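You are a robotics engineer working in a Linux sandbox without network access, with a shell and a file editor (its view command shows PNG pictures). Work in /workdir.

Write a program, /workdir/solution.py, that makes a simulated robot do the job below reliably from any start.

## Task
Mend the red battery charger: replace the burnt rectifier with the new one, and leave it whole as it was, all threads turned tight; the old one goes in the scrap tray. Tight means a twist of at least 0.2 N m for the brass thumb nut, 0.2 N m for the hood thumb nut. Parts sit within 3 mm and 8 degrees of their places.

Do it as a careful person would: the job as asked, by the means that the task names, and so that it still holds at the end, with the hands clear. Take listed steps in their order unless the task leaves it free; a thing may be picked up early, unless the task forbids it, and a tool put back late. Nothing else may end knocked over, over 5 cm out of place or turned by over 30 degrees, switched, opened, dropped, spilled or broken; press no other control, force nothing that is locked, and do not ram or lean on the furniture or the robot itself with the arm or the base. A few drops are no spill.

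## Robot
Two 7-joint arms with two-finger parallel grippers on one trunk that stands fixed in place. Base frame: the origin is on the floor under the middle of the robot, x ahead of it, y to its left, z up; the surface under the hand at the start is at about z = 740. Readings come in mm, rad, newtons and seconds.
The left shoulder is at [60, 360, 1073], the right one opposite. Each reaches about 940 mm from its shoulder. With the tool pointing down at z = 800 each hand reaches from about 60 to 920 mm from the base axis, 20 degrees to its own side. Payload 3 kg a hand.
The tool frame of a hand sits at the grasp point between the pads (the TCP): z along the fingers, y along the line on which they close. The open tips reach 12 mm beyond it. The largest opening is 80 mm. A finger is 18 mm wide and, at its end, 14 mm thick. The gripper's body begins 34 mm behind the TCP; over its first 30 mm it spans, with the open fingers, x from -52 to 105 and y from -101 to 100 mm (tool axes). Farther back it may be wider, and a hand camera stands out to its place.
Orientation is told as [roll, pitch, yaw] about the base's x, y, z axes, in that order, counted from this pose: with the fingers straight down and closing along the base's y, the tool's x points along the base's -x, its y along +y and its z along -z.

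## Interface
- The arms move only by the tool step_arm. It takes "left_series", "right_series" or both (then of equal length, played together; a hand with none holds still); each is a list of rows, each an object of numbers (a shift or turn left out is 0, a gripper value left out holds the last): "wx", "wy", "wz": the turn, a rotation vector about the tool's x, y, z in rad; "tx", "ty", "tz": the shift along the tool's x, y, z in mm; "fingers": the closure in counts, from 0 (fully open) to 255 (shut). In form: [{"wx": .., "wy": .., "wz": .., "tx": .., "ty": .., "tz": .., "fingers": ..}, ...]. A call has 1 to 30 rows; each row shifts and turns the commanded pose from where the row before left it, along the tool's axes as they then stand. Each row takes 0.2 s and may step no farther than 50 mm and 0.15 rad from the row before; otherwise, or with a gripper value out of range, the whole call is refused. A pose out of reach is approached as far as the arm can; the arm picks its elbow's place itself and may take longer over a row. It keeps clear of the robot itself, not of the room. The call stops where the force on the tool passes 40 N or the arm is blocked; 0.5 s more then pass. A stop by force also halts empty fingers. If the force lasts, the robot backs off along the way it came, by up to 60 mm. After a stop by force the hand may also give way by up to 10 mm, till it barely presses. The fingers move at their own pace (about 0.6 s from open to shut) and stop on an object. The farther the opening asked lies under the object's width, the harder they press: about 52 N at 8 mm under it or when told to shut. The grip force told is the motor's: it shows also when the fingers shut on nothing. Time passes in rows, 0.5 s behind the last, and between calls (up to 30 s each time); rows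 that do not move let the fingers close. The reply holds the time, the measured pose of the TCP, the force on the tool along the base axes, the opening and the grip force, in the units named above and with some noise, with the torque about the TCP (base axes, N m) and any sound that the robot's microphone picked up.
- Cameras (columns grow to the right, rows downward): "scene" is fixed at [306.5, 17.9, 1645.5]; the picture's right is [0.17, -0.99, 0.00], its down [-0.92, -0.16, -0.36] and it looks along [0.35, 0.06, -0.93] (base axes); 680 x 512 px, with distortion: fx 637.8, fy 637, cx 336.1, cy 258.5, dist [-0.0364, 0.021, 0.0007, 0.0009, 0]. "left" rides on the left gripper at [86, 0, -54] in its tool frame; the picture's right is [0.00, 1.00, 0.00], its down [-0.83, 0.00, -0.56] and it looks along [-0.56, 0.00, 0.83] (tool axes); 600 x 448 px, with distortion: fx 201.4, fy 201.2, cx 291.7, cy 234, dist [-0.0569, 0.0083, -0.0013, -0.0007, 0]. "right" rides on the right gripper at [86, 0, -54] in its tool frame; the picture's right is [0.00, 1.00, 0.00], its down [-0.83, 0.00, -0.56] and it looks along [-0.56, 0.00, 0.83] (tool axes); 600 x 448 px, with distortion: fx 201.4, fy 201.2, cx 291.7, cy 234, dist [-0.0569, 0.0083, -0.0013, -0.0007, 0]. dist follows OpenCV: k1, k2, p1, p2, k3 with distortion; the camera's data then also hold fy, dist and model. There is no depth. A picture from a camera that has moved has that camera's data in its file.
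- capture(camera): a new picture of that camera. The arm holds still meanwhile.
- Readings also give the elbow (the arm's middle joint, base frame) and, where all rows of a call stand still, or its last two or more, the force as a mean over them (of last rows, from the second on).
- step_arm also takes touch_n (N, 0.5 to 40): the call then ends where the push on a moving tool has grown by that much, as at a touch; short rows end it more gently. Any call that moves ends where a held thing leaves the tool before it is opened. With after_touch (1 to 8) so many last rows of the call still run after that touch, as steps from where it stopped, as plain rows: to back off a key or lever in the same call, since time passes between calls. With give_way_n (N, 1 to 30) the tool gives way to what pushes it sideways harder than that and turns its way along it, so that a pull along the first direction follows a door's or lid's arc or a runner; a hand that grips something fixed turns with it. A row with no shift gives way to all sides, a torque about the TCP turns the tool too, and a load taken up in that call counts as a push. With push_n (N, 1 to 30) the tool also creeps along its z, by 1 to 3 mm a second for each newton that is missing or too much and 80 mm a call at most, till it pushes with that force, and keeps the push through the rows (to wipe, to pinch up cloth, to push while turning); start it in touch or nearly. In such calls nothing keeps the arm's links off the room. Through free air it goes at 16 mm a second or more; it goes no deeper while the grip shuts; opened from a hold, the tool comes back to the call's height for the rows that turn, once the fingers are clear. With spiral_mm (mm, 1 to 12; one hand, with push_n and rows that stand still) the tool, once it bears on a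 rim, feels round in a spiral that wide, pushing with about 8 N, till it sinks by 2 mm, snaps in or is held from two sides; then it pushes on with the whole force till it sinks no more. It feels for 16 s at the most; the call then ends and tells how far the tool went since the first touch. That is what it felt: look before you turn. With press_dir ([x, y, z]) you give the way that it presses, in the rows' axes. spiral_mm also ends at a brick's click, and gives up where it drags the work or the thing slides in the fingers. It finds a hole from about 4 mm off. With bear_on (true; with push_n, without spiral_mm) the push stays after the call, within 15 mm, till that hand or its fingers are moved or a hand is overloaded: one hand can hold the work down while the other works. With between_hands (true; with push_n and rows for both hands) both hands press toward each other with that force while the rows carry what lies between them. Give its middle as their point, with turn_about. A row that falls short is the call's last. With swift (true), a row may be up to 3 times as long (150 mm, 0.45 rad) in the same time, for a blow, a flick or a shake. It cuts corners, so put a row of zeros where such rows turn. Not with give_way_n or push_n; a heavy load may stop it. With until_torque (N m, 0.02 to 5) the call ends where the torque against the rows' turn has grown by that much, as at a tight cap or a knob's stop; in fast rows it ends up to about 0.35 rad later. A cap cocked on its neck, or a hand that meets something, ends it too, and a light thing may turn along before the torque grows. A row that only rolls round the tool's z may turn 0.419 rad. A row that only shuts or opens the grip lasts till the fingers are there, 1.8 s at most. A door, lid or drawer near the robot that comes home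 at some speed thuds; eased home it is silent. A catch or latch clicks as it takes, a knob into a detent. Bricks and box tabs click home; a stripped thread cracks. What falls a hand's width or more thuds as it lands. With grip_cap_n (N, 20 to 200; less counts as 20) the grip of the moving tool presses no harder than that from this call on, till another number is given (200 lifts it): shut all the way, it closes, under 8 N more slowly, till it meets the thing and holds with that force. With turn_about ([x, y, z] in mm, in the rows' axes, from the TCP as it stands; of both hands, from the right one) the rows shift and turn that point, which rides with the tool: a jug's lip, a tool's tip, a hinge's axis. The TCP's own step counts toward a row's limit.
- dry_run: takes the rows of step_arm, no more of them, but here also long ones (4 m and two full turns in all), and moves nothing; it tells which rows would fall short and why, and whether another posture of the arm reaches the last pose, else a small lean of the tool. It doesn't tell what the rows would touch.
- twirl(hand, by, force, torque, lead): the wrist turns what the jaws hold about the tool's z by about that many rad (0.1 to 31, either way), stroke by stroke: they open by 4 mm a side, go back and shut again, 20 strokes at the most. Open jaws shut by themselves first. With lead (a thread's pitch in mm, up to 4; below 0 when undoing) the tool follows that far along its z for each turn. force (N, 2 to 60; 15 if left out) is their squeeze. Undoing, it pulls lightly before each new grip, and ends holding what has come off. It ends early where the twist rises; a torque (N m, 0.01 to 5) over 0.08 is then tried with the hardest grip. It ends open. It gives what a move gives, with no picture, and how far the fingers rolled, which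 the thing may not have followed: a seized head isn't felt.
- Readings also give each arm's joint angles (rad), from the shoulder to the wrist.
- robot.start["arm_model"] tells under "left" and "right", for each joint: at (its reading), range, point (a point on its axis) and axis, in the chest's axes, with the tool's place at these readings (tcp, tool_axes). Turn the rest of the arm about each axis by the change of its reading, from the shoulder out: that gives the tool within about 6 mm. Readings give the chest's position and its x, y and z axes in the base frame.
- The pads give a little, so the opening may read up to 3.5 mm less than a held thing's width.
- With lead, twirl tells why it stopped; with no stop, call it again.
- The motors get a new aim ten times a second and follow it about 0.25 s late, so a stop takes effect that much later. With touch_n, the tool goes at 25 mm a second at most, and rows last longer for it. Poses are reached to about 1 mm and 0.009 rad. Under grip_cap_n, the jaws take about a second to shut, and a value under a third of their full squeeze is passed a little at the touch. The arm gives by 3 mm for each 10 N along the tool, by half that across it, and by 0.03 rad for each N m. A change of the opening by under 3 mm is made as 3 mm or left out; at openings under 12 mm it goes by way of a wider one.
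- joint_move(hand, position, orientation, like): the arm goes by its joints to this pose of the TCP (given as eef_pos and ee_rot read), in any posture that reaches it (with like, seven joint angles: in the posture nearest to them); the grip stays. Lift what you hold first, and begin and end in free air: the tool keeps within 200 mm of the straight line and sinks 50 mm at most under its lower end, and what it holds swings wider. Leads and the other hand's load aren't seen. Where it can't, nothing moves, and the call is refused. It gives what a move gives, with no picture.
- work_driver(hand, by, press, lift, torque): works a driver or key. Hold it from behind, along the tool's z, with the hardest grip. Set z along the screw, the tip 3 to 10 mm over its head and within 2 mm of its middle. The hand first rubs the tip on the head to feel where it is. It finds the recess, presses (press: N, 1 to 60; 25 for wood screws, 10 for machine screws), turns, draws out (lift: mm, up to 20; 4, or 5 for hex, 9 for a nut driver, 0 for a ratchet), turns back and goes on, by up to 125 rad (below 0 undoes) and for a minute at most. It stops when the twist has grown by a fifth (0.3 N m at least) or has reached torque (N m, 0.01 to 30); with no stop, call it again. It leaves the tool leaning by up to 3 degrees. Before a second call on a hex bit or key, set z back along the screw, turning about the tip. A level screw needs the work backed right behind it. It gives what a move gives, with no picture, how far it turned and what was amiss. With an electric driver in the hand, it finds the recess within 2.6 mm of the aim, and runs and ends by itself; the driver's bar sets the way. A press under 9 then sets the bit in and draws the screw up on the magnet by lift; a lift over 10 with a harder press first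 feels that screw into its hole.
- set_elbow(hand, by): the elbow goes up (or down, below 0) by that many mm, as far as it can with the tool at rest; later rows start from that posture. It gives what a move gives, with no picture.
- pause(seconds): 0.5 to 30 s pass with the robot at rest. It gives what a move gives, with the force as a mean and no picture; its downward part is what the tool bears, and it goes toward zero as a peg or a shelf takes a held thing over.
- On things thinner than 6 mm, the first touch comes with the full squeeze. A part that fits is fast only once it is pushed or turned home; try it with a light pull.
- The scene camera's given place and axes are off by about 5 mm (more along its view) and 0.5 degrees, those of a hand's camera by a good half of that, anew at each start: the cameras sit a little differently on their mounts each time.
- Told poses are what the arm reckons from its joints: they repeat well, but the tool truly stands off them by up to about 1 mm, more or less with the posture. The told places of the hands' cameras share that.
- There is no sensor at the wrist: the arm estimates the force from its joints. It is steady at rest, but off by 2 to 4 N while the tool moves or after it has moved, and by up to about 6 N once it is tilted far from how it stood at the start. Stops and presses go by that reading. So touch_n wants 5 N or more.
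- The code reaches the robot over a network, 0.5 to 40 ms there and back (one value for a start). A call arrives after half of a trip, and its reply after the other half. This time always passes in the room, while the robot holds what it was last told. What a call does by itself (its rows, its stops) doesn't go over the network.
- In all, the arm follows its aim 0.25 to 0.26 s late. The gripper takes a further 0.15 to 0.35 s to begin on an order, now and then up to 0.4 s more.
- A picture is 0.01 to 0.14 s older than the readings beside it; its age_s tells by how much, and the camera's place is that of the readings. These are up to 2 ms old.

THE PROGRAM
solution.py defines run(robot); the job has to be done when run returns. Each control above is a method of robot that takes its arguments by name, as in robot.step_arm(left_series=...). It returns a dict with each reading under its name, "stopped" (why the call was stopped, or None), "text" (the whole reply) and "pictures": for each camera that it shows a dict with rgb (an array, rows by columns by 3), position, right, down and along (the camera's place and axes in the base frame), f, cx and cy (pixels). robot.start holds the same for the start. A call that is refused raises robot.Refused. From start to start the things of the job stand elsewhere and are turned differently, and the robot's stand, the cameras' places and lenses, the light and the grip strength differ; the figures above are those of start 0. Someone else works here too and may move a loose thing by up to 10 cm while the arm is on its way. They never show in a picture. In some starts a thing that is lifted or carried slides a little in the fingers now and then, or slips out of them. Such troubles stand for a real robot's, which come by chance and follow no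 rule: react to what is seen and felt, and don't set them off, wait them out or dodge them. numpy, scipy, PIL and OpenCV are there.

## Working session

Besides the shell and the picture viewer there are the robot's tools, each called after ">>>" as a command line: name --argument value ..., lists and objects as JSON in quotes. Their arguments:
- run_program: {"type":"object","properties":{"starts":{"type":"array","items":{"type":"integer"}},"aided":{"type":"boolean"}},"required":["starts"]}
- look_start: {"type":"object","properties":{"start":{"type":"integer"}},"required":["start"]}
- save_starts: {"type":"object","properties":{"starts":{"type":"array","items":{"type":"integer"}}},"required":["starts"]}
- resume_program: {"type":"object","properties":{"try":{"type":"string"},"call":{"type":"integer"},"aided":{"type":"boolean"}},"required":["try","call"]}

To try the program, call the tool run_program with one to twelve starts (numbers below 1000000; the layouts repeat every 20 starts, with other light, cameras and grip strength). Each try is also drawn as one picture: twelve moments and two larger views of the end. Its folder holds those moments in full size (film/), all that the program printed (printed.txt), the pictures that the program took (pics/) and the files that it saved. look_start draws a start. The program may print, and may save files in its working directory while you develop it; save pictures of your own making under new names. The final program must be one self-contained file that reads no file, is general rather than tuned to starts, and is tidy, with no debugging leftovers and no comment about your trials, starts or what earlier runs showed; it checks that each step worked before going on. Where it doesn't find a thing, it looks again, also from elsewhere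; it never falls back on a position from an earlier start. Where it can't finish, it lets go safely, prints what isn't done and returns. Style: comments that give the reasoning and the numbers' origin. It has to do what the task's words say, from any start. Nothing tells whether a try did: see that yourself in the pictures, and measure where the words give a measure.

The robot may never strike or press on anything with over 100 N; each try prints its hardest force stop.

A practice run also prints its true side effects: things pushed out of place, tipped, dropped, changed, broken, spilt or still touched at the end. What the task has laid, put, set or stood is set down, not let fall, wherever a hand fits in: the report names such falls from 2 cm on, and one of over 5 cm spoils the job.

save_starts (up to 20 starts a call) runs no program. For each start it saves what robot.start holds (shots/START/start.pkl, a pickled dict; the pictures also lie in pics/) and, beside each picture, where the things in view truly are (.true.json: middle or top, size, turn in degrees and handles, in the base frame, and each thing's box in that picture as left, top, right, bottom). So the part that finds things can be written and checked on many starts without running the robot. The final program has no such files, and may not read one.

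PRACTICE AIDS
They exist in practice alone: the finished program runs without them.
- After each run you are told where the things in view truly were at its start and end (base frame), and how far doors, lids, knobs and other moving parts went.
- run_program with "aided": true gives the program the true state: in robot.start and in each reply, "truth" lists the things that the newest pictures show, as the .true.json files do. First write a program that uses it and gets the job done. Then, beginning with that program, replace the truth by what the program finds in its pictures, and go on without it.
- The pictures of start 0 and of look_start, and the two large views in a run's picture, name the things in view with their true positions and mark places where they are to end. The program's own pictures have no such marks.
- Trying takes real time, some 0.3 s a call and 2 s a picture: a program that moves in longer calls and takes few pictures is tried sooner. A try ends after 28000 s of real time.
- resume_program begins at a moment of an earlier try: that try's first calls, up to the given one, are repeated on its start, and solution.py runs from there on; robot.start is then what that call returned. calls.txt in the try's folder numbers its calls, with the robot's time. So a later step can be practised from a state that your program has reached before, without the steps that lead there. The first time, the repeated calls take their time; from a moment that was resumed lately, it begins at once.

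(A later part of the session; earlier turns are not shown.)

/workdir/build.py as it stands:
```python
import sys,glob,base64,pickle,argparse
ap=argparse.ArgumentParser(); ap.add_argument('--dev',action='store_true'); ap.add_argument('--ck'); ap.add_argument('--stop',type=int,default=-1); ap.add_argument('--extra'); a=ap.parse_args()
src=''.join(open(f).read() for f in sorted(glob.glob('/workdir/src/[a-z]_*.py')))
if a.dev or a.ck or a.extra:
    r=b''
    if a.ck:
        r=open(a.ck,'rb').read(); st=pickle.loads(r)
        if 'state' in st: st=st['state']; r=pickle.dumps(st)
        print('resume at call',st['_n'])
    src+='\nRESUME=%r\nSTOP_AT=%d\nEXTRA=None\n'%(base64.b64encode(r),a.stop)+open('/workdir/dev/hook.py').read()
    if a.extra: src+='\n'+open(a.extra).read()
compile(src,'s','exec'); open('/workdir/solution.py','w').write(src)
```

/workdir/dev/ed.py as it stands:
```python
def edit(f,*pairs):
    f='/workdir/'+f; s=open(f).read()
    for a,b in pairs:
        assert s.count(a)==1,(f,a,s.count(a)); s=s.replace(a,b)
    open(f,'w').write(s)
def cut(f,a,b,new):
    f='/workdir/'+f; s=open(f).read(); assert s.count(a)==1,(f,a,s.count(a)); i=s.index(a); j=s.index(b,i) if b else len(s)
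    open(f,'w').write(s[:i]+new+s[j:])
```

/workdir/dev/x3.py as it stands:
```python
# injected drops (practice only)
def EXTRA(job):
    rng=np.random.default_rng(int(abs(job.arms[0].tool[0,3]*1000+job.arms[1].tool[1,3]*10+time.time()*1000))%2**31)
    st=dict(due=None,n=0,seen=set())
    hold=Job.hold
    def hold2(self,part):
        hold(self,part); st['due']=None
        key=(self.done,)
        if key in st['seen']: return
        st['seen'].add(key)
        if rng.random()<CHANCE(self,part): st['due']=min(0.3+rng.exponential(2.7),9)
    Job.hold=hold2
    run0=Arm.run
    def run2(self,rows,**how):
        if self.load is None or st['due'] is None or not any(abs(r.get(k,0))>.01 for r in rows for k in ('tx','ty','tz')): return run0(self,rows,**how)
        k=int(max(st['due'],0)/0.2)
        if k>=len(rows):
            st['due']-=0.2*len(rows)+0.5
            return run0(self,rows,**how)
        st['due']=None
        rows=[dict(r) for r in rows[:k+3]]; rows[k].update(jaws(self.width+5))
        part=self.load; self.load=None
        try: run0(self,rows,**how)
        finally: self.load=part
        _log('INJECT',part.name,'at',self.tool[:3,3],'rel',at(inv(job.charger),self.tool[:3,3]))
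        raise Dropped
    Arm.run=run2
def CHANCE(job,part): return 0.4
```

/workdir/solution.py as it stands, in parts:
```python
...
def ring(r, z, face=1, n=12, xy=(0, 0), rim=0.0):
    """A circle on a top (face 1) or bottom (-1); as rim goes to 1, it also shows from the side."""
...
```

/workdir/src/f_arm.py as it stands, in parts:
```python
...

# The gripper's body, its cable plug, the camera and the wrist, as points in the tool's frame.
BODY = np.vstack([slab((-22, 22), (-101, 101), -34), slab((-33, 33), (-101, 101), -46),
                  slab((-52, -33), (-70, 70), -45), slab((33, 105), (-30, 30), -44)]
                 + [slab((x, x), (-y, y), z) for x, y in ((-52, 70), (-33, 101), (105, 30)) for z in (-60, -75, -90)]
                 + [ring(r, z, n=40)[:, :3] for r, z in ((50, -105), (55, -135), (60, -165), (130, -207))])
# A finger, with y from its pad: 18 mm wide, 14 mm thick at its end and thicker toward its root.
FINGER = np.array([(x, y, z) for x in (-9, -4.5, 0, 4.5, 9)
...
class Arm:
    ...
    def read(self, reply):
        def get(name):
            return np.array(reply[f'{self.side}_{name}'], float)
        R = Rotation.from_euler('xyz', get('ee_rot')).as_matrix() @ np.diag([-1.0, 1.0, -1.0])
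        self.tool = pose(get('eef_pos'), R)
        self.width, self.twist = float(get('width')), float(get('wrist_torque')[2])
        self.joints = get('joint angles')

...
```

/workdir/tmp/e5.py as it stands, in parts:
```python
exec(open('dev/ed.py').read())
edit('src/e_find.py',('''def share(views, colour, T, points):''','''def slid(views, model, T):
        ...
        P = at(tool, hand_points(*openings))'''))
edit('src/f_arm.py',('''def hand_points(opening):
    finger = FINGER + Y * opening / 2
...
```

View /workdir/runs/030_start148/film.png

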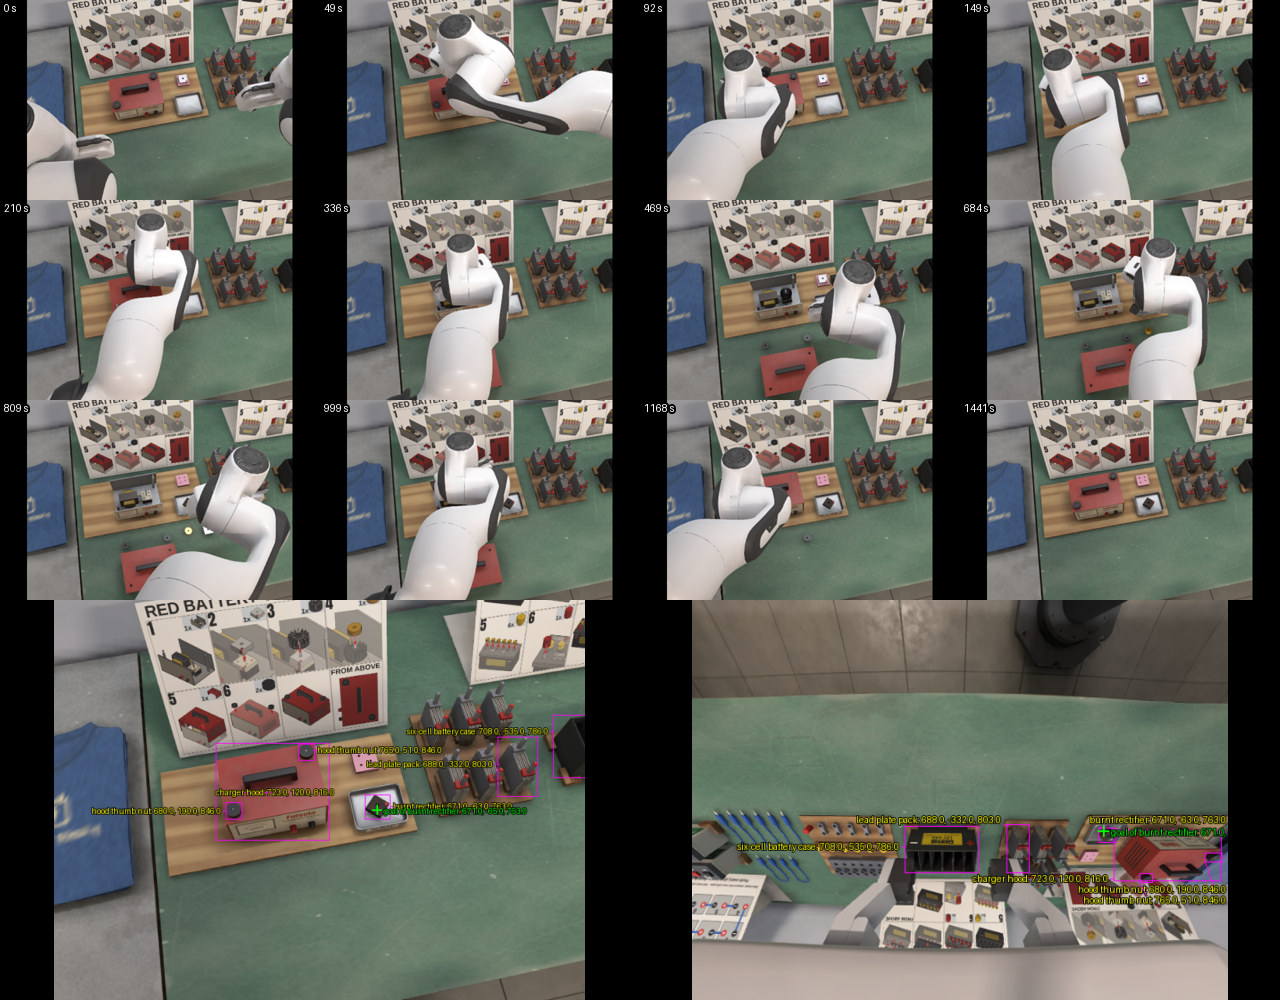

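```bash
cd /workdir && cat > tmp/e6.py <<'E'
exec(open('dev/ed.py').read())
edit('src/f_arm.py',('''# The gripper's body, its cable plug, the camera and the wrist, as points in the tool's frame.
''','''# The gripper's body, its cable plug, the camera, the wrist and the forearm's end (which may be
# on any side), as points in the tool's frame.
'''),
('''                 + [ring(r, z, n=40)[:, :3] for r, z in ((50, -105), (55, -135), (60, -165), (130, -207))])
''','''                 + [ring(r, z, n=40)[:, :3] for r, z in ((50, -105), (55, -135), (88, -150), (115, -158), (138, -178))])
'''))
E
python tmp/e6.py && awk 'length>120{print FILENAME": "FNR}' src/*.py; python -m pyflakes solution.py 2>&1 | head -5; cat > dev/x5.py <<'E'
def CHANCE(job,part): return 0.3
E
cat dev/x3.py dev/x5.py > dev/x6.py; cp -r src tmp/src_031; python build.py --extra dev/x6.py
```

```text
python3.13: No module named pyflakes
```

>>> run_program --starts '[138,150,151,152,153,154,155,156,157,165,168,164]' --aided true

```text
start 138: the program ran to its end; ended at 1182 s after 646 calls; force stops 0; side effects: none; picture: runs/031_start138/film.png
truly, at the start (base frame, mm): new rectifier middle [723.0, -65.0, 762.0], turned -90.0 degrees; charger hood middle [673.0, 120.0, 816.0], turned -90.0 degrees; hood thumb nut middle [631.0, 190.0, 846.0], turned -90.0 degrees; hood thumb nut middle [715.0, 50.0, 846.0], turned -90.0 degrees; scrap top [621.0, -65.0, 753.0], turned -90.0 degrees; lead plate pack middle [638.0, -208.0, 803.0], turned -90.0 degrees; lead plate pack middle [638.0, -270.0, 803.0], turned -90.0 degrees; charger chassis middle [667.0, 120.0, 801.0], turned -90.0 degrees; lead plate pack middle [638.0, -332.0, 803.0], turned -90.0 degrees; scrap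 tray middle [621.0, -65.0, 759.0], turned -90.0 degrees; lead plate pack middle [758.0, -208.0, 803.0], turned -90.0 degrees; plate stand middle [698.0, -270.0, 751.0], turned -90.0 degrees; repair board middle [673.0, 100.0, 750.0], turned -90.0 degrees; lead plate pack middle [758.0, -270.0, 803.0], turned -90.0 degrees; lead plate pack middle [758.0, -332.0, 803.0], turned -90.0 degrees; folded blue t-shirt middle [741.0, 528.0, 769.0], turned -89.0 degrees
truly, at the end (base frame, mm): charger hood middle [672.0, 121.0, 816.0], turned -90.0 degrees; hood thumb nut middle [629.0, 191.0, 846.0], turned 29.0 degrees; hood thumb nut middle [713.0, 51.0, 846.0], turned 144.0 degrees; burnt rectifier middle [620.0, -64.0, 763.0], turned -45.0 degrees; scrap top [620.0, -64.0, 753.0], turned -90.0 degrees; six-cell battery case middle [658.0, -535.0, 786.0], turned -90.0 degrees; lead plate pack middle [638.0, -332.0, 803.0], turned -90.0 degrees; lead link middle [618.0, -711.0, 751.0], turned 0.0 degrees; lead plate pack middle [638.0, -270.0, 803.0], turned -90.0 degrees; folded blue t-shirt middle [741.0, 528.0, 769.0], turned -89.0 degrees
the hood slipped out of the fingers
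the hood slipped out of the fingers
the hood nut slipped out of the fingers
steps done 18 real 1647 s

start 150: the program ran to its end; ended at 670 s after 356 calls; force stops 0; side effects: none; picture: runs/031_start150/film.png
truly, at the start (base frame, mm): new rectifier middle [673.0, -165.0, 762.0], turned -90.0 degrees; charger hood middle [623.0, 20.0, 816.0], turned -90.0 degrees; hood thumb nut middle [581.0, 90.0, 846.0], turned -90.0 degrees; hood thumb nut middle [665.0, -50.0, 846.0], turned -90.0 degrees; scrap top [571.0, -165.0, 753.0], turned -90.0 degrees; lead plate pack middle [588.0, -308.0, 803.0], turned -90.0 degrees; scrap tray middle [571.0, -165.0, 759.0], turned -90.0 degrees; lead plate pack middle [588.0, -370.0, 803.0], turned -90.0 degrees; lead plate pack middle [588.0, -432.0, 803.0], turned -90.0 degrees; lead plate pack middle [708.0, -308.0, 803.0], turned -90.0 degrees; charger chassis middle [617.0, 20.0, 801.0], turned -90.0 degrees; lead plate pack middle [708.0, -370.0, 803.0], turned -90.0 degrees; plate stand middle [648.0, -370.0, 751.0], turned -90.0 degrees; lead plate pack middle [708.0, -432.0, 803.0], turned -90.0 degrees; repair board middle [623.0, 0.0, 750.0], turned -90.0 degrees; folded blue t-shirt middle [692.0, 428.0, 769.0], turned -89.0 degrees
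truly, at the end (base frame, mm): new rectifier middle [628.0, -88.0, 759.0], turned 22.0 degrees; heat sink middle [464.0, 168.0, 749.0], turned -90.0 degrees; charger hood middle [343.0, 20.0, 797.0], turned -80.0 degrees; brass thumb nut middle [464.0, -130.0, 747.0], turned -163.0 degrees; hood thumb nut middle [463.0, 89.0, 747.0], turned -102.0 degrees; hood thumb nut middle [462.0, -60.0, 747.0], turned 84.0 degrees; burnt rectifier middle [569.0, -165.0, 763.0], turned -45.0 degrees; scrap top [571.0, -165.0, 753.0], turned -90.0 degrees; lead plate pack middle [588.0, -432.0, 803.0], turned -90.0 degrees; lead plate pack middle [588.0, -370.0, 803.0], turned -90.0 degrees; six-cell battery case middle [608.0, -635.0, 786.0], turned -90.0 degrees; lead plate pack middle [588.0, -308.0, 803.0], turned -90.0 degrees; folded blue t-shirt middle [692.0, 428.0, 769.0], turned -89.0 degrees; lead plate pack middle [708.0, -432.0, 803.0], turned -90.0 degrees; plate stand middle [648.0, -370.0, 751.0], turned -90.0 degrees; lead plate pack middle [708.0, -370.0, 803.0], turned -90.0 degrees
the hood nut slipped out of the fingers
the hood slipped out of the fingers
the heat sink slipped out of the fingers
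the new rectifier slipped out of the fingers
stopped: the new rectifier lies where the fingers cannot get at it
not done: plug in the new rectifier; put back the heat sink; screw the brass nut tight; put back the hood; screw a hood nut tight; screw a hood nut tight; see that the burnt rectifier is still in the tray
steps done 11 real 898 s

start 151: the program ran to its end; ended at 1087 s after 560 calls; force stops 0; side effects: none; picture: runs/031_start151/film.png
truly, at the start (base frame, mm): new rectifier middle [673.0, -165.0, 762.0], turned -90.0 degrees; charger hood middle [623.0, 20.0, 816.0], turned -90.0 degrees; hood thumb nut middle [581.0, 90.0, 846.0], turned -90.0 degrees; hood thumb nut middle [665.0, -50.0, 846.0], turned -90.0 degrees; scrap top [571.0, -165.0, 753.0], turned -90.0 degrees; lead plate pack middle [588.0, -308.0, 803.0], turned -90.0 degrees; lead plate pack middle [708.0, -308.0, 803.0], turned -90.0 degrees; lead plate pack middle [588.0, -370.0, 803.0], turned -90.0 degrees; lead plate pack middle [708.0, -370.0, 803.0], turned -90.0 degrees; scrap tray middle [571.0, -165.0, 759.0], turned -90.0 degrees; lead plate pack middle [588.0, -432.0, 803.0], turned -90.0 degrees; lead plate pack middle [708.0, -432.0, 803.0], turned -90.0 degrees; plate stand middle [648.0, -370.0, 751.0], turned -90.0 degrees; charger chassis middle [617.0, 20.0, 801.0], turned -90.0 degrees; repair board middle [623.0, 0.0, 750.0], turned -90.0 degrees; folded blue t-shirt middle [691.0, 428.0, 769.0], turned -89.0 degrees
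truly, at the end (base frame, mm): new rectifier middle [624.0, -13.0, 790.0], turned -90.0 degrees; charger hood middle [624.0, 22.0, 816.0], turned -90.0 degrees; hood thumb nut middle [582.0, 92.0, 846.0], turned -122.0 degrees; hood thumb nut middle [665.0, -48.0, 846.0], turned -53.0 degrees; burnt rectifier middle [570.0, -163.0, 763.0], turned -45.0 degrees; scrap top [572.0, -163.0, 753.0], turned -90.0 degrees; lead plate pack middle [588.0, -432.0, 803.0], turned -90.0 degrees; lead plate pack middle [588.0, -370.0, 803.0], turned -90.0 degrees; six-cell battery case middle [608.0, -635.0, 786.0], turned -90.0 degrees; lead plate pack middle [588.0, -308.0, 803.0], turned -90.0 degrees; folded blue t-shirt middle [691.0, 428.0, 769.0], turned -89.0 degrees; lead plate pack middle [708.0, -432.0, 803.0], turned -90.0 degrees; plate stand middle [648.0, -370.0, 751.0], turned -90.0 degrees; folded blue t-shirt middle [699.0, 431.0, 749.0], turned -91.0 degrees; lead plate pack middle [708.0, -370.0, 803.0], turned -90.0 degrees
steps done 18 real 1592 s

start 152: the program ran to its end; ended at 1272 s after 714 calls; force stops 0; side effects: ch burnt was dropped, not set down; picture: runs/031_start152/film.png
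truly, at the start (base frame, mm): new rectifier middle [673.0, -115.0, 762.0], turned -90.0 degrees; charger hood middle [623.0, 70.0, 816.0], turned -90.0 degrees; hood thumb nut middle [581.0, 140.0, 846.0], turned -90.0 degrees; hood thumb nut middle [665.0, 0.0, 846.0], turned -90.0 degrees; scrap top [571.0, -115.0, 753.0], turned -90.0 degrees; lead plate pack middle [588.0, -258.0, 803.0], turned -90.0 degrees; lead plate pack middle [588.0, -320.0, 803.0], turned -90.0 degrees; lead plate pack middle [708.0, -258.0, 803.0], turned -90.0 degrees; lead plate pack middle [708.0, -320.0, 803.0], turned -90.0 degrees; lead plate pack middle [588.0, -382.0, 803.0], turned -90.0 degrees; lead plate pack middle [708.0, -382.0, 803.0], turned -90.0 degrees; plate stand middle [648.0, -320.0, 751.0], turned -90.0 degrees; scrap tray middle [571.0, -115.0, 759.0], turned -90.0 degrees; charger chassis middle [617.0, 70.0, 801.0], turned -90.0 degrees; repair board middle [623.0, 50.0, 750.0], turned -90.0 degrees; six-cell battery case middle [608.0, -585.0, 786.0], turned -90.0 degrees
truly, at the end (base frame, mm): charger hood middle [623.0, 70.0, 816.0], turned -91.0 degrees; hood thumb nut middle [581.0, 140.0, 846.0], turned -88.0 degrees; hood thumb nut middle [664.0, -1.0, 846.0], turned -38.0 degrees; burnt rectifier middle [562.0, -100.0, 763.0], turned 36.0 degrees; scrap top [571.0, -115.0, 753.0], turned -90.0 degrees; lead plate pack middle [588.0, -382.0, 803.0], turned -90.0 degrees; six-cell battery case middle [608.0, -585.0, 786.0], turned -90.0 degrees; lead plate pack middle [588.0, -320.0, 803.0], turned -90.0 degrees; folded blue t-shirt middle [692.0, 478.0, 769.0], turned -89.0 degrees; lead plate pack middle [588.0, -258.0, 803.0], turned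 -90.0 degrees; folded blue t-shirt middle [699.0, 481.0, 749.0], turned -91.0 degrees; lead plate pack middle [708.0, -382.0, 803.0], turned -90.0 degrees; lead link middle [568.0, -761.0, 751.0], turned 0.0 degrees; plate stand middle [648.0, -320.0, 751.0], turned -90.0 degrees
the hood nut slipped out of the fingers
the heat sink slipped out of the fingers
the burnt rectifier slipped out of the fingers
the hood slipped out of the fingers
the hood nut slipped out of the fingers
steps done 18 real 1691 s

start 153: the program ran to its end; ended at 1341 s after 765 calls; force stops 0; side effects: none; picture: runs/031_start153/film.png
truly, at the start (base frame, mm): new rectifier middle [673.0, -115.0, 762.0], turned -90.0 degrees; charger hood middle [623.0, 70.0, 816.0], turned -90.0 degrees; hood thumb nut middle [581.0, 140.0, 846.0], turned -90.0 degrees; hood thumb nut middle [665.0, 0.0, 846.0], turned -90.0 degrees; scrap top [571.0, -115.0, 753.0], turned -90.0 degrees; lead plate pack middle [588.0, -258.0, 803.0], turned -90.0 degrees; lead plate pack middle [588.0, -320.0, 803.0], turned -90.0 degrees; lead plate pack middle [588.0, -382.0, 803.0], turned -90.0 degrees; lead plate pack middle [708.0, -258.0, 803.0], turned -90.0 degrees; lead plate pack middle [708.0, -320.0, 803.0], turned -90.0 degrees; plate stand middle [648.0, -320.0, 751.0], turned -90.0 degrees; lead plate pack middle [708.0, -382.0, 803.0], turned -90.0 degrees; scrap tray middle [571.0, -115.0, 759.0], turned -90.0 degrees; charger chassis middle [617.0, 70.0, 801.0], turned -90.0 degrees; folded blue t-shirt middle [691.0, 478.0, 769.0], turned -89.0 degrees; six-cell battery case middle [608.0, -585.0, 786.0], turned -90.0 degrees
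truly, at the end (base frame, mm): charger hood middle [623.0, 72.0, 816.0], turned -90.0 degrees; hood thumb nut middle [582.0, 141.0, 846.0], turned 46.0 degrees; hood thumb nut middle [665.0, 1.0, 846.0], turned -37.0 degrees; burnt rectifier middle [571.0, -114.0, 763.0], turned -45.0 degrees; scrap top [572.0, -114.0, 753.0], turned -90.0 degrees; lead plate pack middle [588.0, -382.0, 803.0], turned -90.0 degrees; six-cell battery case middle [608.0, -585.0, 786.0], turned -90.0 degrees; lead plate pack middle [588.0, -320.0, 803.0], turned -90.0 degrees; folded blue t-shirt middle [691.0, 478.0, 769.0], turned -89.0 degrees; lead plate pack middle [588.0, -258.0, 803.0], turned -90.0 degrees; folded blue t-shirt middle [698.0, 481.0, 749.0], turned -91.0 degrees; lead plate pack middle [708.0, -382.0, 803.0], turned -90.0 degrees; lead link middle [568.0, -761.0, 751.0], turned 0.0 degrees; plate stand middle [648.0, -320.0, 751.0], turned -90.0 degrees
the hood slipped out of the fingers
the brass nut slipped out of the fingers
the heat sink slipped out of the fingers
the new rectifier slipped out of the fingers
the new rectifier slipped out of the fingers
the heat sink slipped out of the fingers
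steps done 18 real 1793 s

start 154: the program ran to its end; ended at 1285 s after 729 calls; force stops 1, the hardest at 40 N; side effects: none; picture: runs/031_start154/film.png
truly, at the start (base frame, mm): new rectifier middle [673.0, -115.0, 762.0], turned -90.0 degrees; charger hood middle [623.0, 70.0, 816.0], turned -90.0 degrees; hood thumb nut middle [581.0, 140.0, 846.0], turned -90.0 degrees; hood thumb nut middle [665.0, 0.0, 846.0], turned -90.0 degrees; scrap top [571.0, -115.0, 753.0], turned -90.0 degrees; lead plate pack middle [588.0, -258.0, 803.0], turned -90.0 degrees; lead plate pack middle [588.0, -320.0, 803.0], turned -90.0 degrees; lead plate pack middle [588.0, -382.0, 803.0], turned -90.0 degrees; lead plate pack middle [708.0, -258.0, 803.0], turned -90.0 degrees; lead plate pack middle [708.0, -320.0, 803.0], turned -90.0 degrees; lead plate pack middle [708.0, -382.0, 803.0], turned -90.0 degrees; plate stand middle [648.0, -320.0, 751.0], turned -90.0 degrees; scrap tray middle [571.0, -115.0, 759.0], turned -90.0 degrees; charger chassis middle [617.0, 70.0, 801.0], turned -90.0 degrees; repair board middle [623.0, 50.0, 750.0], turned -90.0 degrees; folded blue t-shirt middle [691.0, 478.0, 769.0], turned -89.0 degrees
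truly, at the end (base frame, mm): charger hood middle [622.0, 69.0, 816.0], turned -91.0 degrees; hood thumb nut middle [582.0, 140.0, 846.0], turned 22.0 degrees; hood thumb nut middle [663.0, -1.0, 846.0], turned 118.0 degrees; burnt rectifier middle [572.0, -114.0, 763.0], turned -45.0 degrees; scrap top [571.0, -115.0, 753.0], turned -90.0 degrees; lead plate pack middle [588.0, -382.0, 803.0], turned -90.0 degrees; six-cell battery case middle [608.0, -585.0, 786.0], turned -90.0 degrees; lead plate pack middle [588.0, -320.0, 803.0], turned -90.0 degrees; folded blue t-shirt middle [691.0, 478.0, 769.0], turned -89.0 degrees; lead plate pack middle [588.0, -258.0, 803.0], turned -90.0 degrees; folded blue t-shirt middle [698.0, 481.0, 749.0], turned -91.0 degrees; lead plate pack middle [708.0, -382.0, 803.0], turned -90.0 degrees; lead link middle [568.0, -761.0, 751.0], turned 0.0 degrees; plate stand middle [648.0, -320.0, 751.0], turned -90.0 degrees
the hood nut slipped out of the fingers
the hood slipped out of the fingers
the hood slipped out of the fingers
the hood nut slipped out of the fingers
the hood nut slipped out of the fingers
steps done 18 real 1684 s

start 155: the program ran to its end; ended at 883 s after 510 calls; force stops 0; side effects: none; picture: runs/031_start155/film.png
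truly, at the start (base frame, mm): new rectifier middle [673.0, -165.0, 762.0], turned -90.0 degrees; charger hood middle [623.0, 20.0, 816.0], turned -90.0 degrees; hood thumb nut middle [581.0, 90.0, 846.0], turned -90.0 degrees; hood thumb nut middle [665.0, -50.0, 846.0], turned -90.0 degrees; scrap top [571.0, -165.0, 753.0], turned -90.0 degrees; lead plate pack middle [588.0, -308.0, 803.0], turned -90.0 degrees; lead plate pack middle [588.0, -370.0, 803.0], turned -90.0 degrees; scrap tray middle [571.0, -165.0, 759.0], turned -90.0 degrees; charger chassis middle [617.0, 20.0, 801.0], turned -90.0 degrees; lead plate pack middle [588.0, -432.0, 803.0], turned -90.0 degrees; lead plate pack middle [708.0, -308.0, 803.0], turned -90.0 degrees; plate stand middle [648.0, -370.0, 751.0], turned -90.0 degrees; lead plate pack middle [708.0, -370.0, 803.0], turned -90.0 degrees; repair board middle [623.0, 0.0, 750.0], turned -90.0 degrees; lead plate pack middle [708.0, -432.0, 803.0], turned -90.0 degrees; folded blue t-shirt middle [692.0, 428.0, 769.0], turned -89.0 degrees
truly, at the end (base frame, mm): new rectifier middle [623.0, -16.0, 790.0], turned -89.0 degrees; heat sink middle [623.0, -16.0, 810.0], turned -167.0 degrees; charger hood middle [342.0, 121.0, 797.0], turned -74.0 degrees; brass thumb nut middle [581.0, 32.0, 763.0], turned 48.0 degrees; hood thumb nut middle [463.0, 89.0, 747.0], turned -94.0 degrees; hood thumb nut middle [394.0, -21.0, 747.0], turned -82.0 degrees; burnt rectifier middle [590.0, -137.0, 772.0], turned -59.0 degrees; scrap top [571.0, -165.0, 753.0], turned -90.0 degrees; lead plate pack middle [588.0, -432.0, 803.0], turned -90.0 degrees; lead plate pack middle [588.0, -370.0, 803.0], turned -90.0 degrees; six-cell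 battery case middle [608.0, -635.0, 786.0], turned -90.0 degrees; lead plate pack middle [588.0, -308.0, 803.0], turned -90.0 degrees; folded blue t-shirt middle [692.0, 428.0, 769.0], turned -89.0 degrees; lead plate pack middle [708.0, -432.0, 803.0], turned -90.0 degrees; plate stand middle [648.0, -370.0, 751.0], turned -90.0 degrees; folded blue t-shirt middle [699.0, 431.0, 749.0], turned -91.0 degrees
the hood nut slipped out of the fingers
the hood slipped out of the fingers
the hood slipped out of the fingers
the burnt rectifier slipped out of the fingers
the brass nut slipped out of the fingers
stopped: the brass nut lies where the fingers cannot get at it
not done: screw the brass nut tight; put back the hood; screw a hood nut tight; screw a hood nut tight; see that the burnt rectifier is still in the tray
steps done 13 real 1055 s

start 156: the program ran to its end; ended at 1286 s after 740 calls; force stops 0; side effects: none; picture: runs/031_start156/film.png
truly, at the start (base frame, mm): new rectifier middle [673.0, -165.0, 762.0], turned -90.0 degrees; charger hood middle [623.0, 20.0, 816.0], turned -90.0 degrees; hood thumb nut middle [581.0, 90.0, 846.0], turned -90.0 degrees; hood thumb nut middle [665.0, -50.0, 846.0], turned -90.0 degrees; scrap top [571.0, -165.0, 753.0], turned -90.0 degrees; lead plate pack middle [588.0, -308.0, 803.0], turned -90.0 degrees; lead plate pack middle [588.0, -370.0, 803.0], turned -90.0 degrees; scrap tray middle [571.0, -165.0, 759.0], turned -90.0 degrees; lead plate pack middle [588.0, -432.0, 803.0], turned -90.0 degrees; folded blue t-shirt middle [692.0, 428.0, 769.0], turned -89.0 degrees; lead plate pack middle [708.0, -308.0, 803.0], turned -90.0 degrees; charger chassis middle [617.0,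 20.0, 801.0], turned -90.0 degrees; folded blue t-shirt middle [699.0, 431.0, 749.0], turned -91.0 degrees; plate stand middle [648.0, -370.0, 751.0], turned -90.0 degrees; lead plate pack middle [708.0, -370.0, 803.0], turned -90.0 degrees; lead plate pack middle [708.0, -432.0, 803.0], turned -90.0 degrees
truly, at the end (base frame, mm): new rectifier middle [618.0, -18.0, 790.0], turned -92.0 degrees; charger hood middle [622.0, 18.0, 816.0], turned -92.0 degrees; hood thumb nut middle [581.0, 89.0, 846.0], turned 46.0 degrees; hood thumb nut middle [659.0, -54.0, 846.0], turned 133.0 degrees; burnt rectifier middle [570.0, -163.0, 763.0], turned -46.0 degrees; scrap top [570.0, -164.0, 753.0], turned -90.0 degrees; lead plate pack middle [588.0, -432.0, 803.0], turned -90.0 degrees; lead plate pack middle [588.0, -370.0, 803.0], turned -90.0 degrees; six-cell battery case middle [608.0, -635.0, 786.0], turned -90.0 degrees; lead plate pack middle [588.0, -308.0, 803.0], turned -90.0 degrees; folded blue t-shirt middle [692.0, 428.0, 769.0], turned -89.0 degrees; lead plate pack middle [708.0, -432.0, 803.0], turned -90.0 degrees; plate stand middle [648.0, -370.0, 751.0], turned -90.0 degrees; folded blue t-shirt middle [699.0, 431.0, 749.0], turned -91.0 degrees; lead plate pack middle [708.0, -370.0, 803.0], turned -90.0 degrees
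the brass nut slipped out of the fingers
steps done 18 real 1798 s

start 157: the program ran to its end; ended at 1321 s after 731 calls; force stops 0; side effects: none; picture: runs/031_start157/film.png
truly, at the start (base frame, mm): new rectifier middle [673.0, -115.0, 762.0], turned -90.0 degrees; charger hood middle [623.0, 70.0, 816.0], turned -90.0 degrees; hood thumb nut middle [581.0, 140.0, 846.0], turned -90.0 degrees; hood thumb nut middle [665.0, 0.0, 846.0], turned -90.0 degrees; scrap top [571.0, -115.0, 753.0], turned -90.0 degrees; lead plate pack middle [588.0, -258.0, 803.0], turned -90.0 degrees; lead plate pack middle [588.0, -320.0, 803.0], turned -90.0 degrees; lead plate pack middle [708.0, -258.0, 803.0], turned -90.0 degrees; scrap tray middle [571.0, -115.0, 759.0], turned -90.0 degrees; charger chassis middle [617.0, 70.0, 801.0], turned -90.0 degrees; lead plate pack middle [708.0, -320.0, 803.0], turned -90.0 degrees; lead plate pack middle [588.0, -382.0, 803.0], turned -90.0 degrees; plate stand middle [648.0, -320.0, 751.0], turned -90.0 degrees; lead plate pack middle [708.0, -382.0, 803.0], turned -90.0 degrees; folded blue t-shirt middle [691.0, 478.0, 769.0], turned -89.0 degrees; repair board middle [623.0, 50.0, 750.0], turned -90.0 degrees
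truly, at the end (base frame, mm): charger hood middle [623.0, 72.0, 816.0], turned -90.0 degrees; hood thumb nut middle [580.0, 141.0, 846.0], turned -15.0 degrees; hood thumb nut middle [665.0, 2.0, 846.0], turned 35.0 degrees; burnt rectifier middle [573.0, -112.0, 763.0], turned -135.0 degrees; scrap top [571.0, -113.0, 753.0], turned -90.0 degrees; lead plate pack middle [588.0, -382.0, 803.0], turned -90.0 degrees; six-cell battery case middle [608.0, -585.0, 786.0], turned -90.0 degrees; lead plate pack middle [588.0, -320.0, 803.0], turned -90.0 degrees; folded blue t-shirt middle [691.0, 478.0, 769.0], turned -89.0 degrees; lead plate pack middle [588.0, -258.0, 803.0], turned -90.0 degrees; folded blue t-shirt middle [698.0, 481.0, 749.0], turned -91.0 degrees; lead plate pack middle [708.0, -382.0, 803.0], turned -90.0 degrees; lead link middle [568.0, -761.0, 751.0], turned 0.0 degrees; plate stand middle [648.0, -320.0, 751.0], turned -90.0 degrees
the hood nut slipped out of the fingers
the hood nut slipped out of the fingers
the hood nut slipped out of the fingers
the hood slipped out of the fingers
the hood slipped out of the fingers
steps done 18 real 1863 s

start 165: the program ran to its end; ended at 551 s after 272 calls; force stops 0; side effects: none; picture: runs/031_start165/film.png
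truly, at the start (base frame, mm): new rectifier middle [773.0, -15.0, 762.0], turned -90.0 degrees; charger hood middle [723.0, 170.0, 816.0], turned -90.0 degrees; hood thumb nut middle [681.0, 240.0, 846.0], turned -90.0 degrees; hood thumb nut middle [765.0, 100.0, 846.0], turned -90.0 degrees; scrap top [671.0, -15.0, 753.0], turned -90.0 degrees; lead plate pack middle [688.0, -158.0, 803.0], turned -90.0 degrees; lead plate pack middle [688.0, -220.0, 803.0], turned -90.0 degrees; lead plate pack middle [688.0, -282.0, 803.0], turned -90.0 degrees; scrap tray middle [671.0, -15.0, 759.0], turned -90.0 degrees; lead plate pack middle [808.0, -158.0, 803.0], turned -90.0 degrees; lead plate pack middle [808.0, -220.0, 803.0], turned -90.0 degrees; plate stand middle [748.0, -220.0, 751.0], turned -90.0 degrees; lead plate pack middle [808.0, -282.0, 803.0], turned -90.0 degrees; charger chassis middle [717.0, 170.0, 801.0], turned -90.0 degrees; repair board middle [723.0, 150.0, 750.0], turned -90.0 degrees
truly, at the end (base frame, mm): new rectifier middle [774.0, -16.0, 762.0], turned -90.0 degrees; heat sink middle [682.0, 183.0, 777.0], turned 109.0 degrees; charger hood middle [432.0, 81.0, 797.0], turned -90.0 degrees; brass thumb nut middle [573.0, 310.0, 747.0], turned -90.0 degrees; hood thumb nut middle [564.0, 239.0, 747.0], turned 87.0 degrees; hood thumb nut middle [573.0, 100.0, 747.0], turned -157.0 degrees; burnt rectifier middle [724.0, 133.0, 790.0], turned -90.0 degrees; scrap top [672.0, -16.0, 753.0], turned -90.0 degrees; six-cell battery case middle [708.0, -485.0, 786.0], turned -90.0 degrees; lead link middle [668.0, -661.0, 751.0], turned 0.0 degrees
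the hood nut slipped out of the fingers
the heat sink slipped out of the fingers
stopped: the heat sink lies where the fingers cannot get at it
not done: take off the heat sink; scrap the burnt rectifier; plug in the new rectifier; put back the heat sink; screw the brass nut tight; put back the hood; screw a hood nut tight; screw a hood nut tight; see that the burnt rectifier is still in the tray
steps done 9 real 864 s

start 168: the program ran to its end; ended at 1516 s after 848 calls; force stops 0; side effects: none; picture: runs/031_start168/film.png
truly, at the start (base frame, mm): new rectifier middle [773.0, -65.0, 762.0], turned -90.0 degrees; charger hood middle [723.0, 120.0, 816.0], turned -90.0 degrees; hood thumb nut middle [681.0, 190.0, 846.0], turned -90.0 degrees; hood thumb nut middle [765.0, 50.0, 846.0], turned -90.0 degrees; scrap top [671.0, -65.0, 753.0], turned -90.0 degrees; lead plate pack middle [688.0, -208.0, 803.0], turned -90.0 degrees; lead plate pack middle [688.0, -270.0, 803.0], turned -90.0 degrees; scrap tray middle [671.0, -65.0, 759.0], turned -90.0 degrees; lead plate pack middle [688.0, -332.0, 803.0], turned -90.0 degrees; plate stand middle [748.0, -270.0, 751.0], turned -90.0 degrees; lead plate pack middle [808.0, -208.0, 803.0], turned -90.0 degrees; lead plate pack middle [808.0, -270.0, 803.0], turned -90.0 degrees; charger chassis middle [717.0, 120.0, 801.0], turned -90.0 degrees; lead plate pack middle [808.0, -332.0, 803.0], turned -90.0 degrees; repair board middle [723.0, 100.0, 750.0], turned -90.0 degrees
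truly, at the end (base frame, mm): charger hood middle [722.0, 121.0, 816.0], turned -90.0 degrees; hood thumb nut middle [681.0, 190.0, 846.0], turned 51.0 degrees; hood thumb nut middle [763.0, 49.0, 846.0], turned 138.0 degrees; burnt rectifier middle [669.0, -67.0, 763.0], turned -45.0 degrees; scrap top [671.0, -65.0, 753.0], turned -90.0 degrees; six-cell battery case middle [708.0, -535.0, 786.0], turned -90.0 degrees; lead plate pack middle [688.0, -332.0, 803.0], turned -90.0 degrees
the heat sink slipped out of the fingers
the brass nut slipped out of the fingers
the brass nut slipped out of the fingers
the brass nut slipped out of the fingers
steps done 18 real 1937 s

start 164: the program ran to its end; ended at 1162 s after 620 calls; force stops 0; side effects: none; picture: runs/031_start164/film.png
truly, at the start (base frame, mm): new rectifier middle [673.0, -65.0, 762.0], turned -90.0 degrees; charger hood middle [623.0, 120.0, 816.0], turned -90.0 degrees; hood thumb nut middle [581.0, 190.0, 846.0], turned -90.0 degrees; hood thumb nut middle [665.0, 50.0, 846.0], turned -90.0 degrees; scrap top [571.0, -65.0, 753.0], turned -90.0 degrees; lead plate pack middle [588.0, -208.0, 803.0], turned -90.0 degrees; lead plate pack middle [588.0, -270.0, 803.0], turned -90.0 degrees; lead plate pack middle [708.0, -208.0, 803.0], turned -90.0 degrees; lead plate pack middle [708.0, -270.0, 803.0], turned -90.0 degrees; lead plate pack middle [588.0, -332.0, 803.0], turned -90.0 degrees; plate stand middle [648.0, -270.0, 751.0], turned -90.0 degrees; scrap tray middle [571.0, -65.0, 759.0], turned -90.0 degrees; lead plate pack middle [708.0, -332.0, 803.0], turned -90.0 degrees; charger chassis middle [617.0, 120.0, 801.0], turned -90.0 degrees; repair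 board middle [623.0, 100.0, 750.0], turned -90.0 degrees; folded blue t-shirt middle [691.0, 528.0, 769.0], turned -89.0 degrees
truly, at the end (base frame, mm): charger hood middle [622.0, 122.0, 816.0], turned -90.0 degrees; hood thumb nut middle [579.0, 191.0, 846.0], turned 38.0 degrees; hood thumb nut middle [665.0, 52.0, 846.0], turned 53.0 degrees; burnt rectifier middle [569.0, -66.0, 763.0], turned -135.0 degrees; scrap top [570.0, -63.0, 753.0], turned -90.0 degrees; six-cell battery case middle [608.0, -535.0, 786.0], turned -90.0 degrees; lead plate pack middle [588.0, -332.0, 803.0], turned -90.0 degrees; folded blue t-shirt middle [691.0, 528.0, 769.0], turned -89.0 degrees; lead link middle [568.0, -711.0, 751.0], turned 0.0 degrees; lead plate pack middle [588.0, -270.0, 803.0], turned -90.0 degrees; folded blue t-shirt middle [698.0, 531.0, 749.0], turned -91.0 degrees; lead link middle [568.0, -754.0, 751.0], turned 0.0 degrees; lead plate pack middle [708.0, -332.0, 803.0], turned -90.0 degrees
the hood nut slipped out of the fingers
the heat sink slipped out of the fingers
steps done 18 real 1657 s
```

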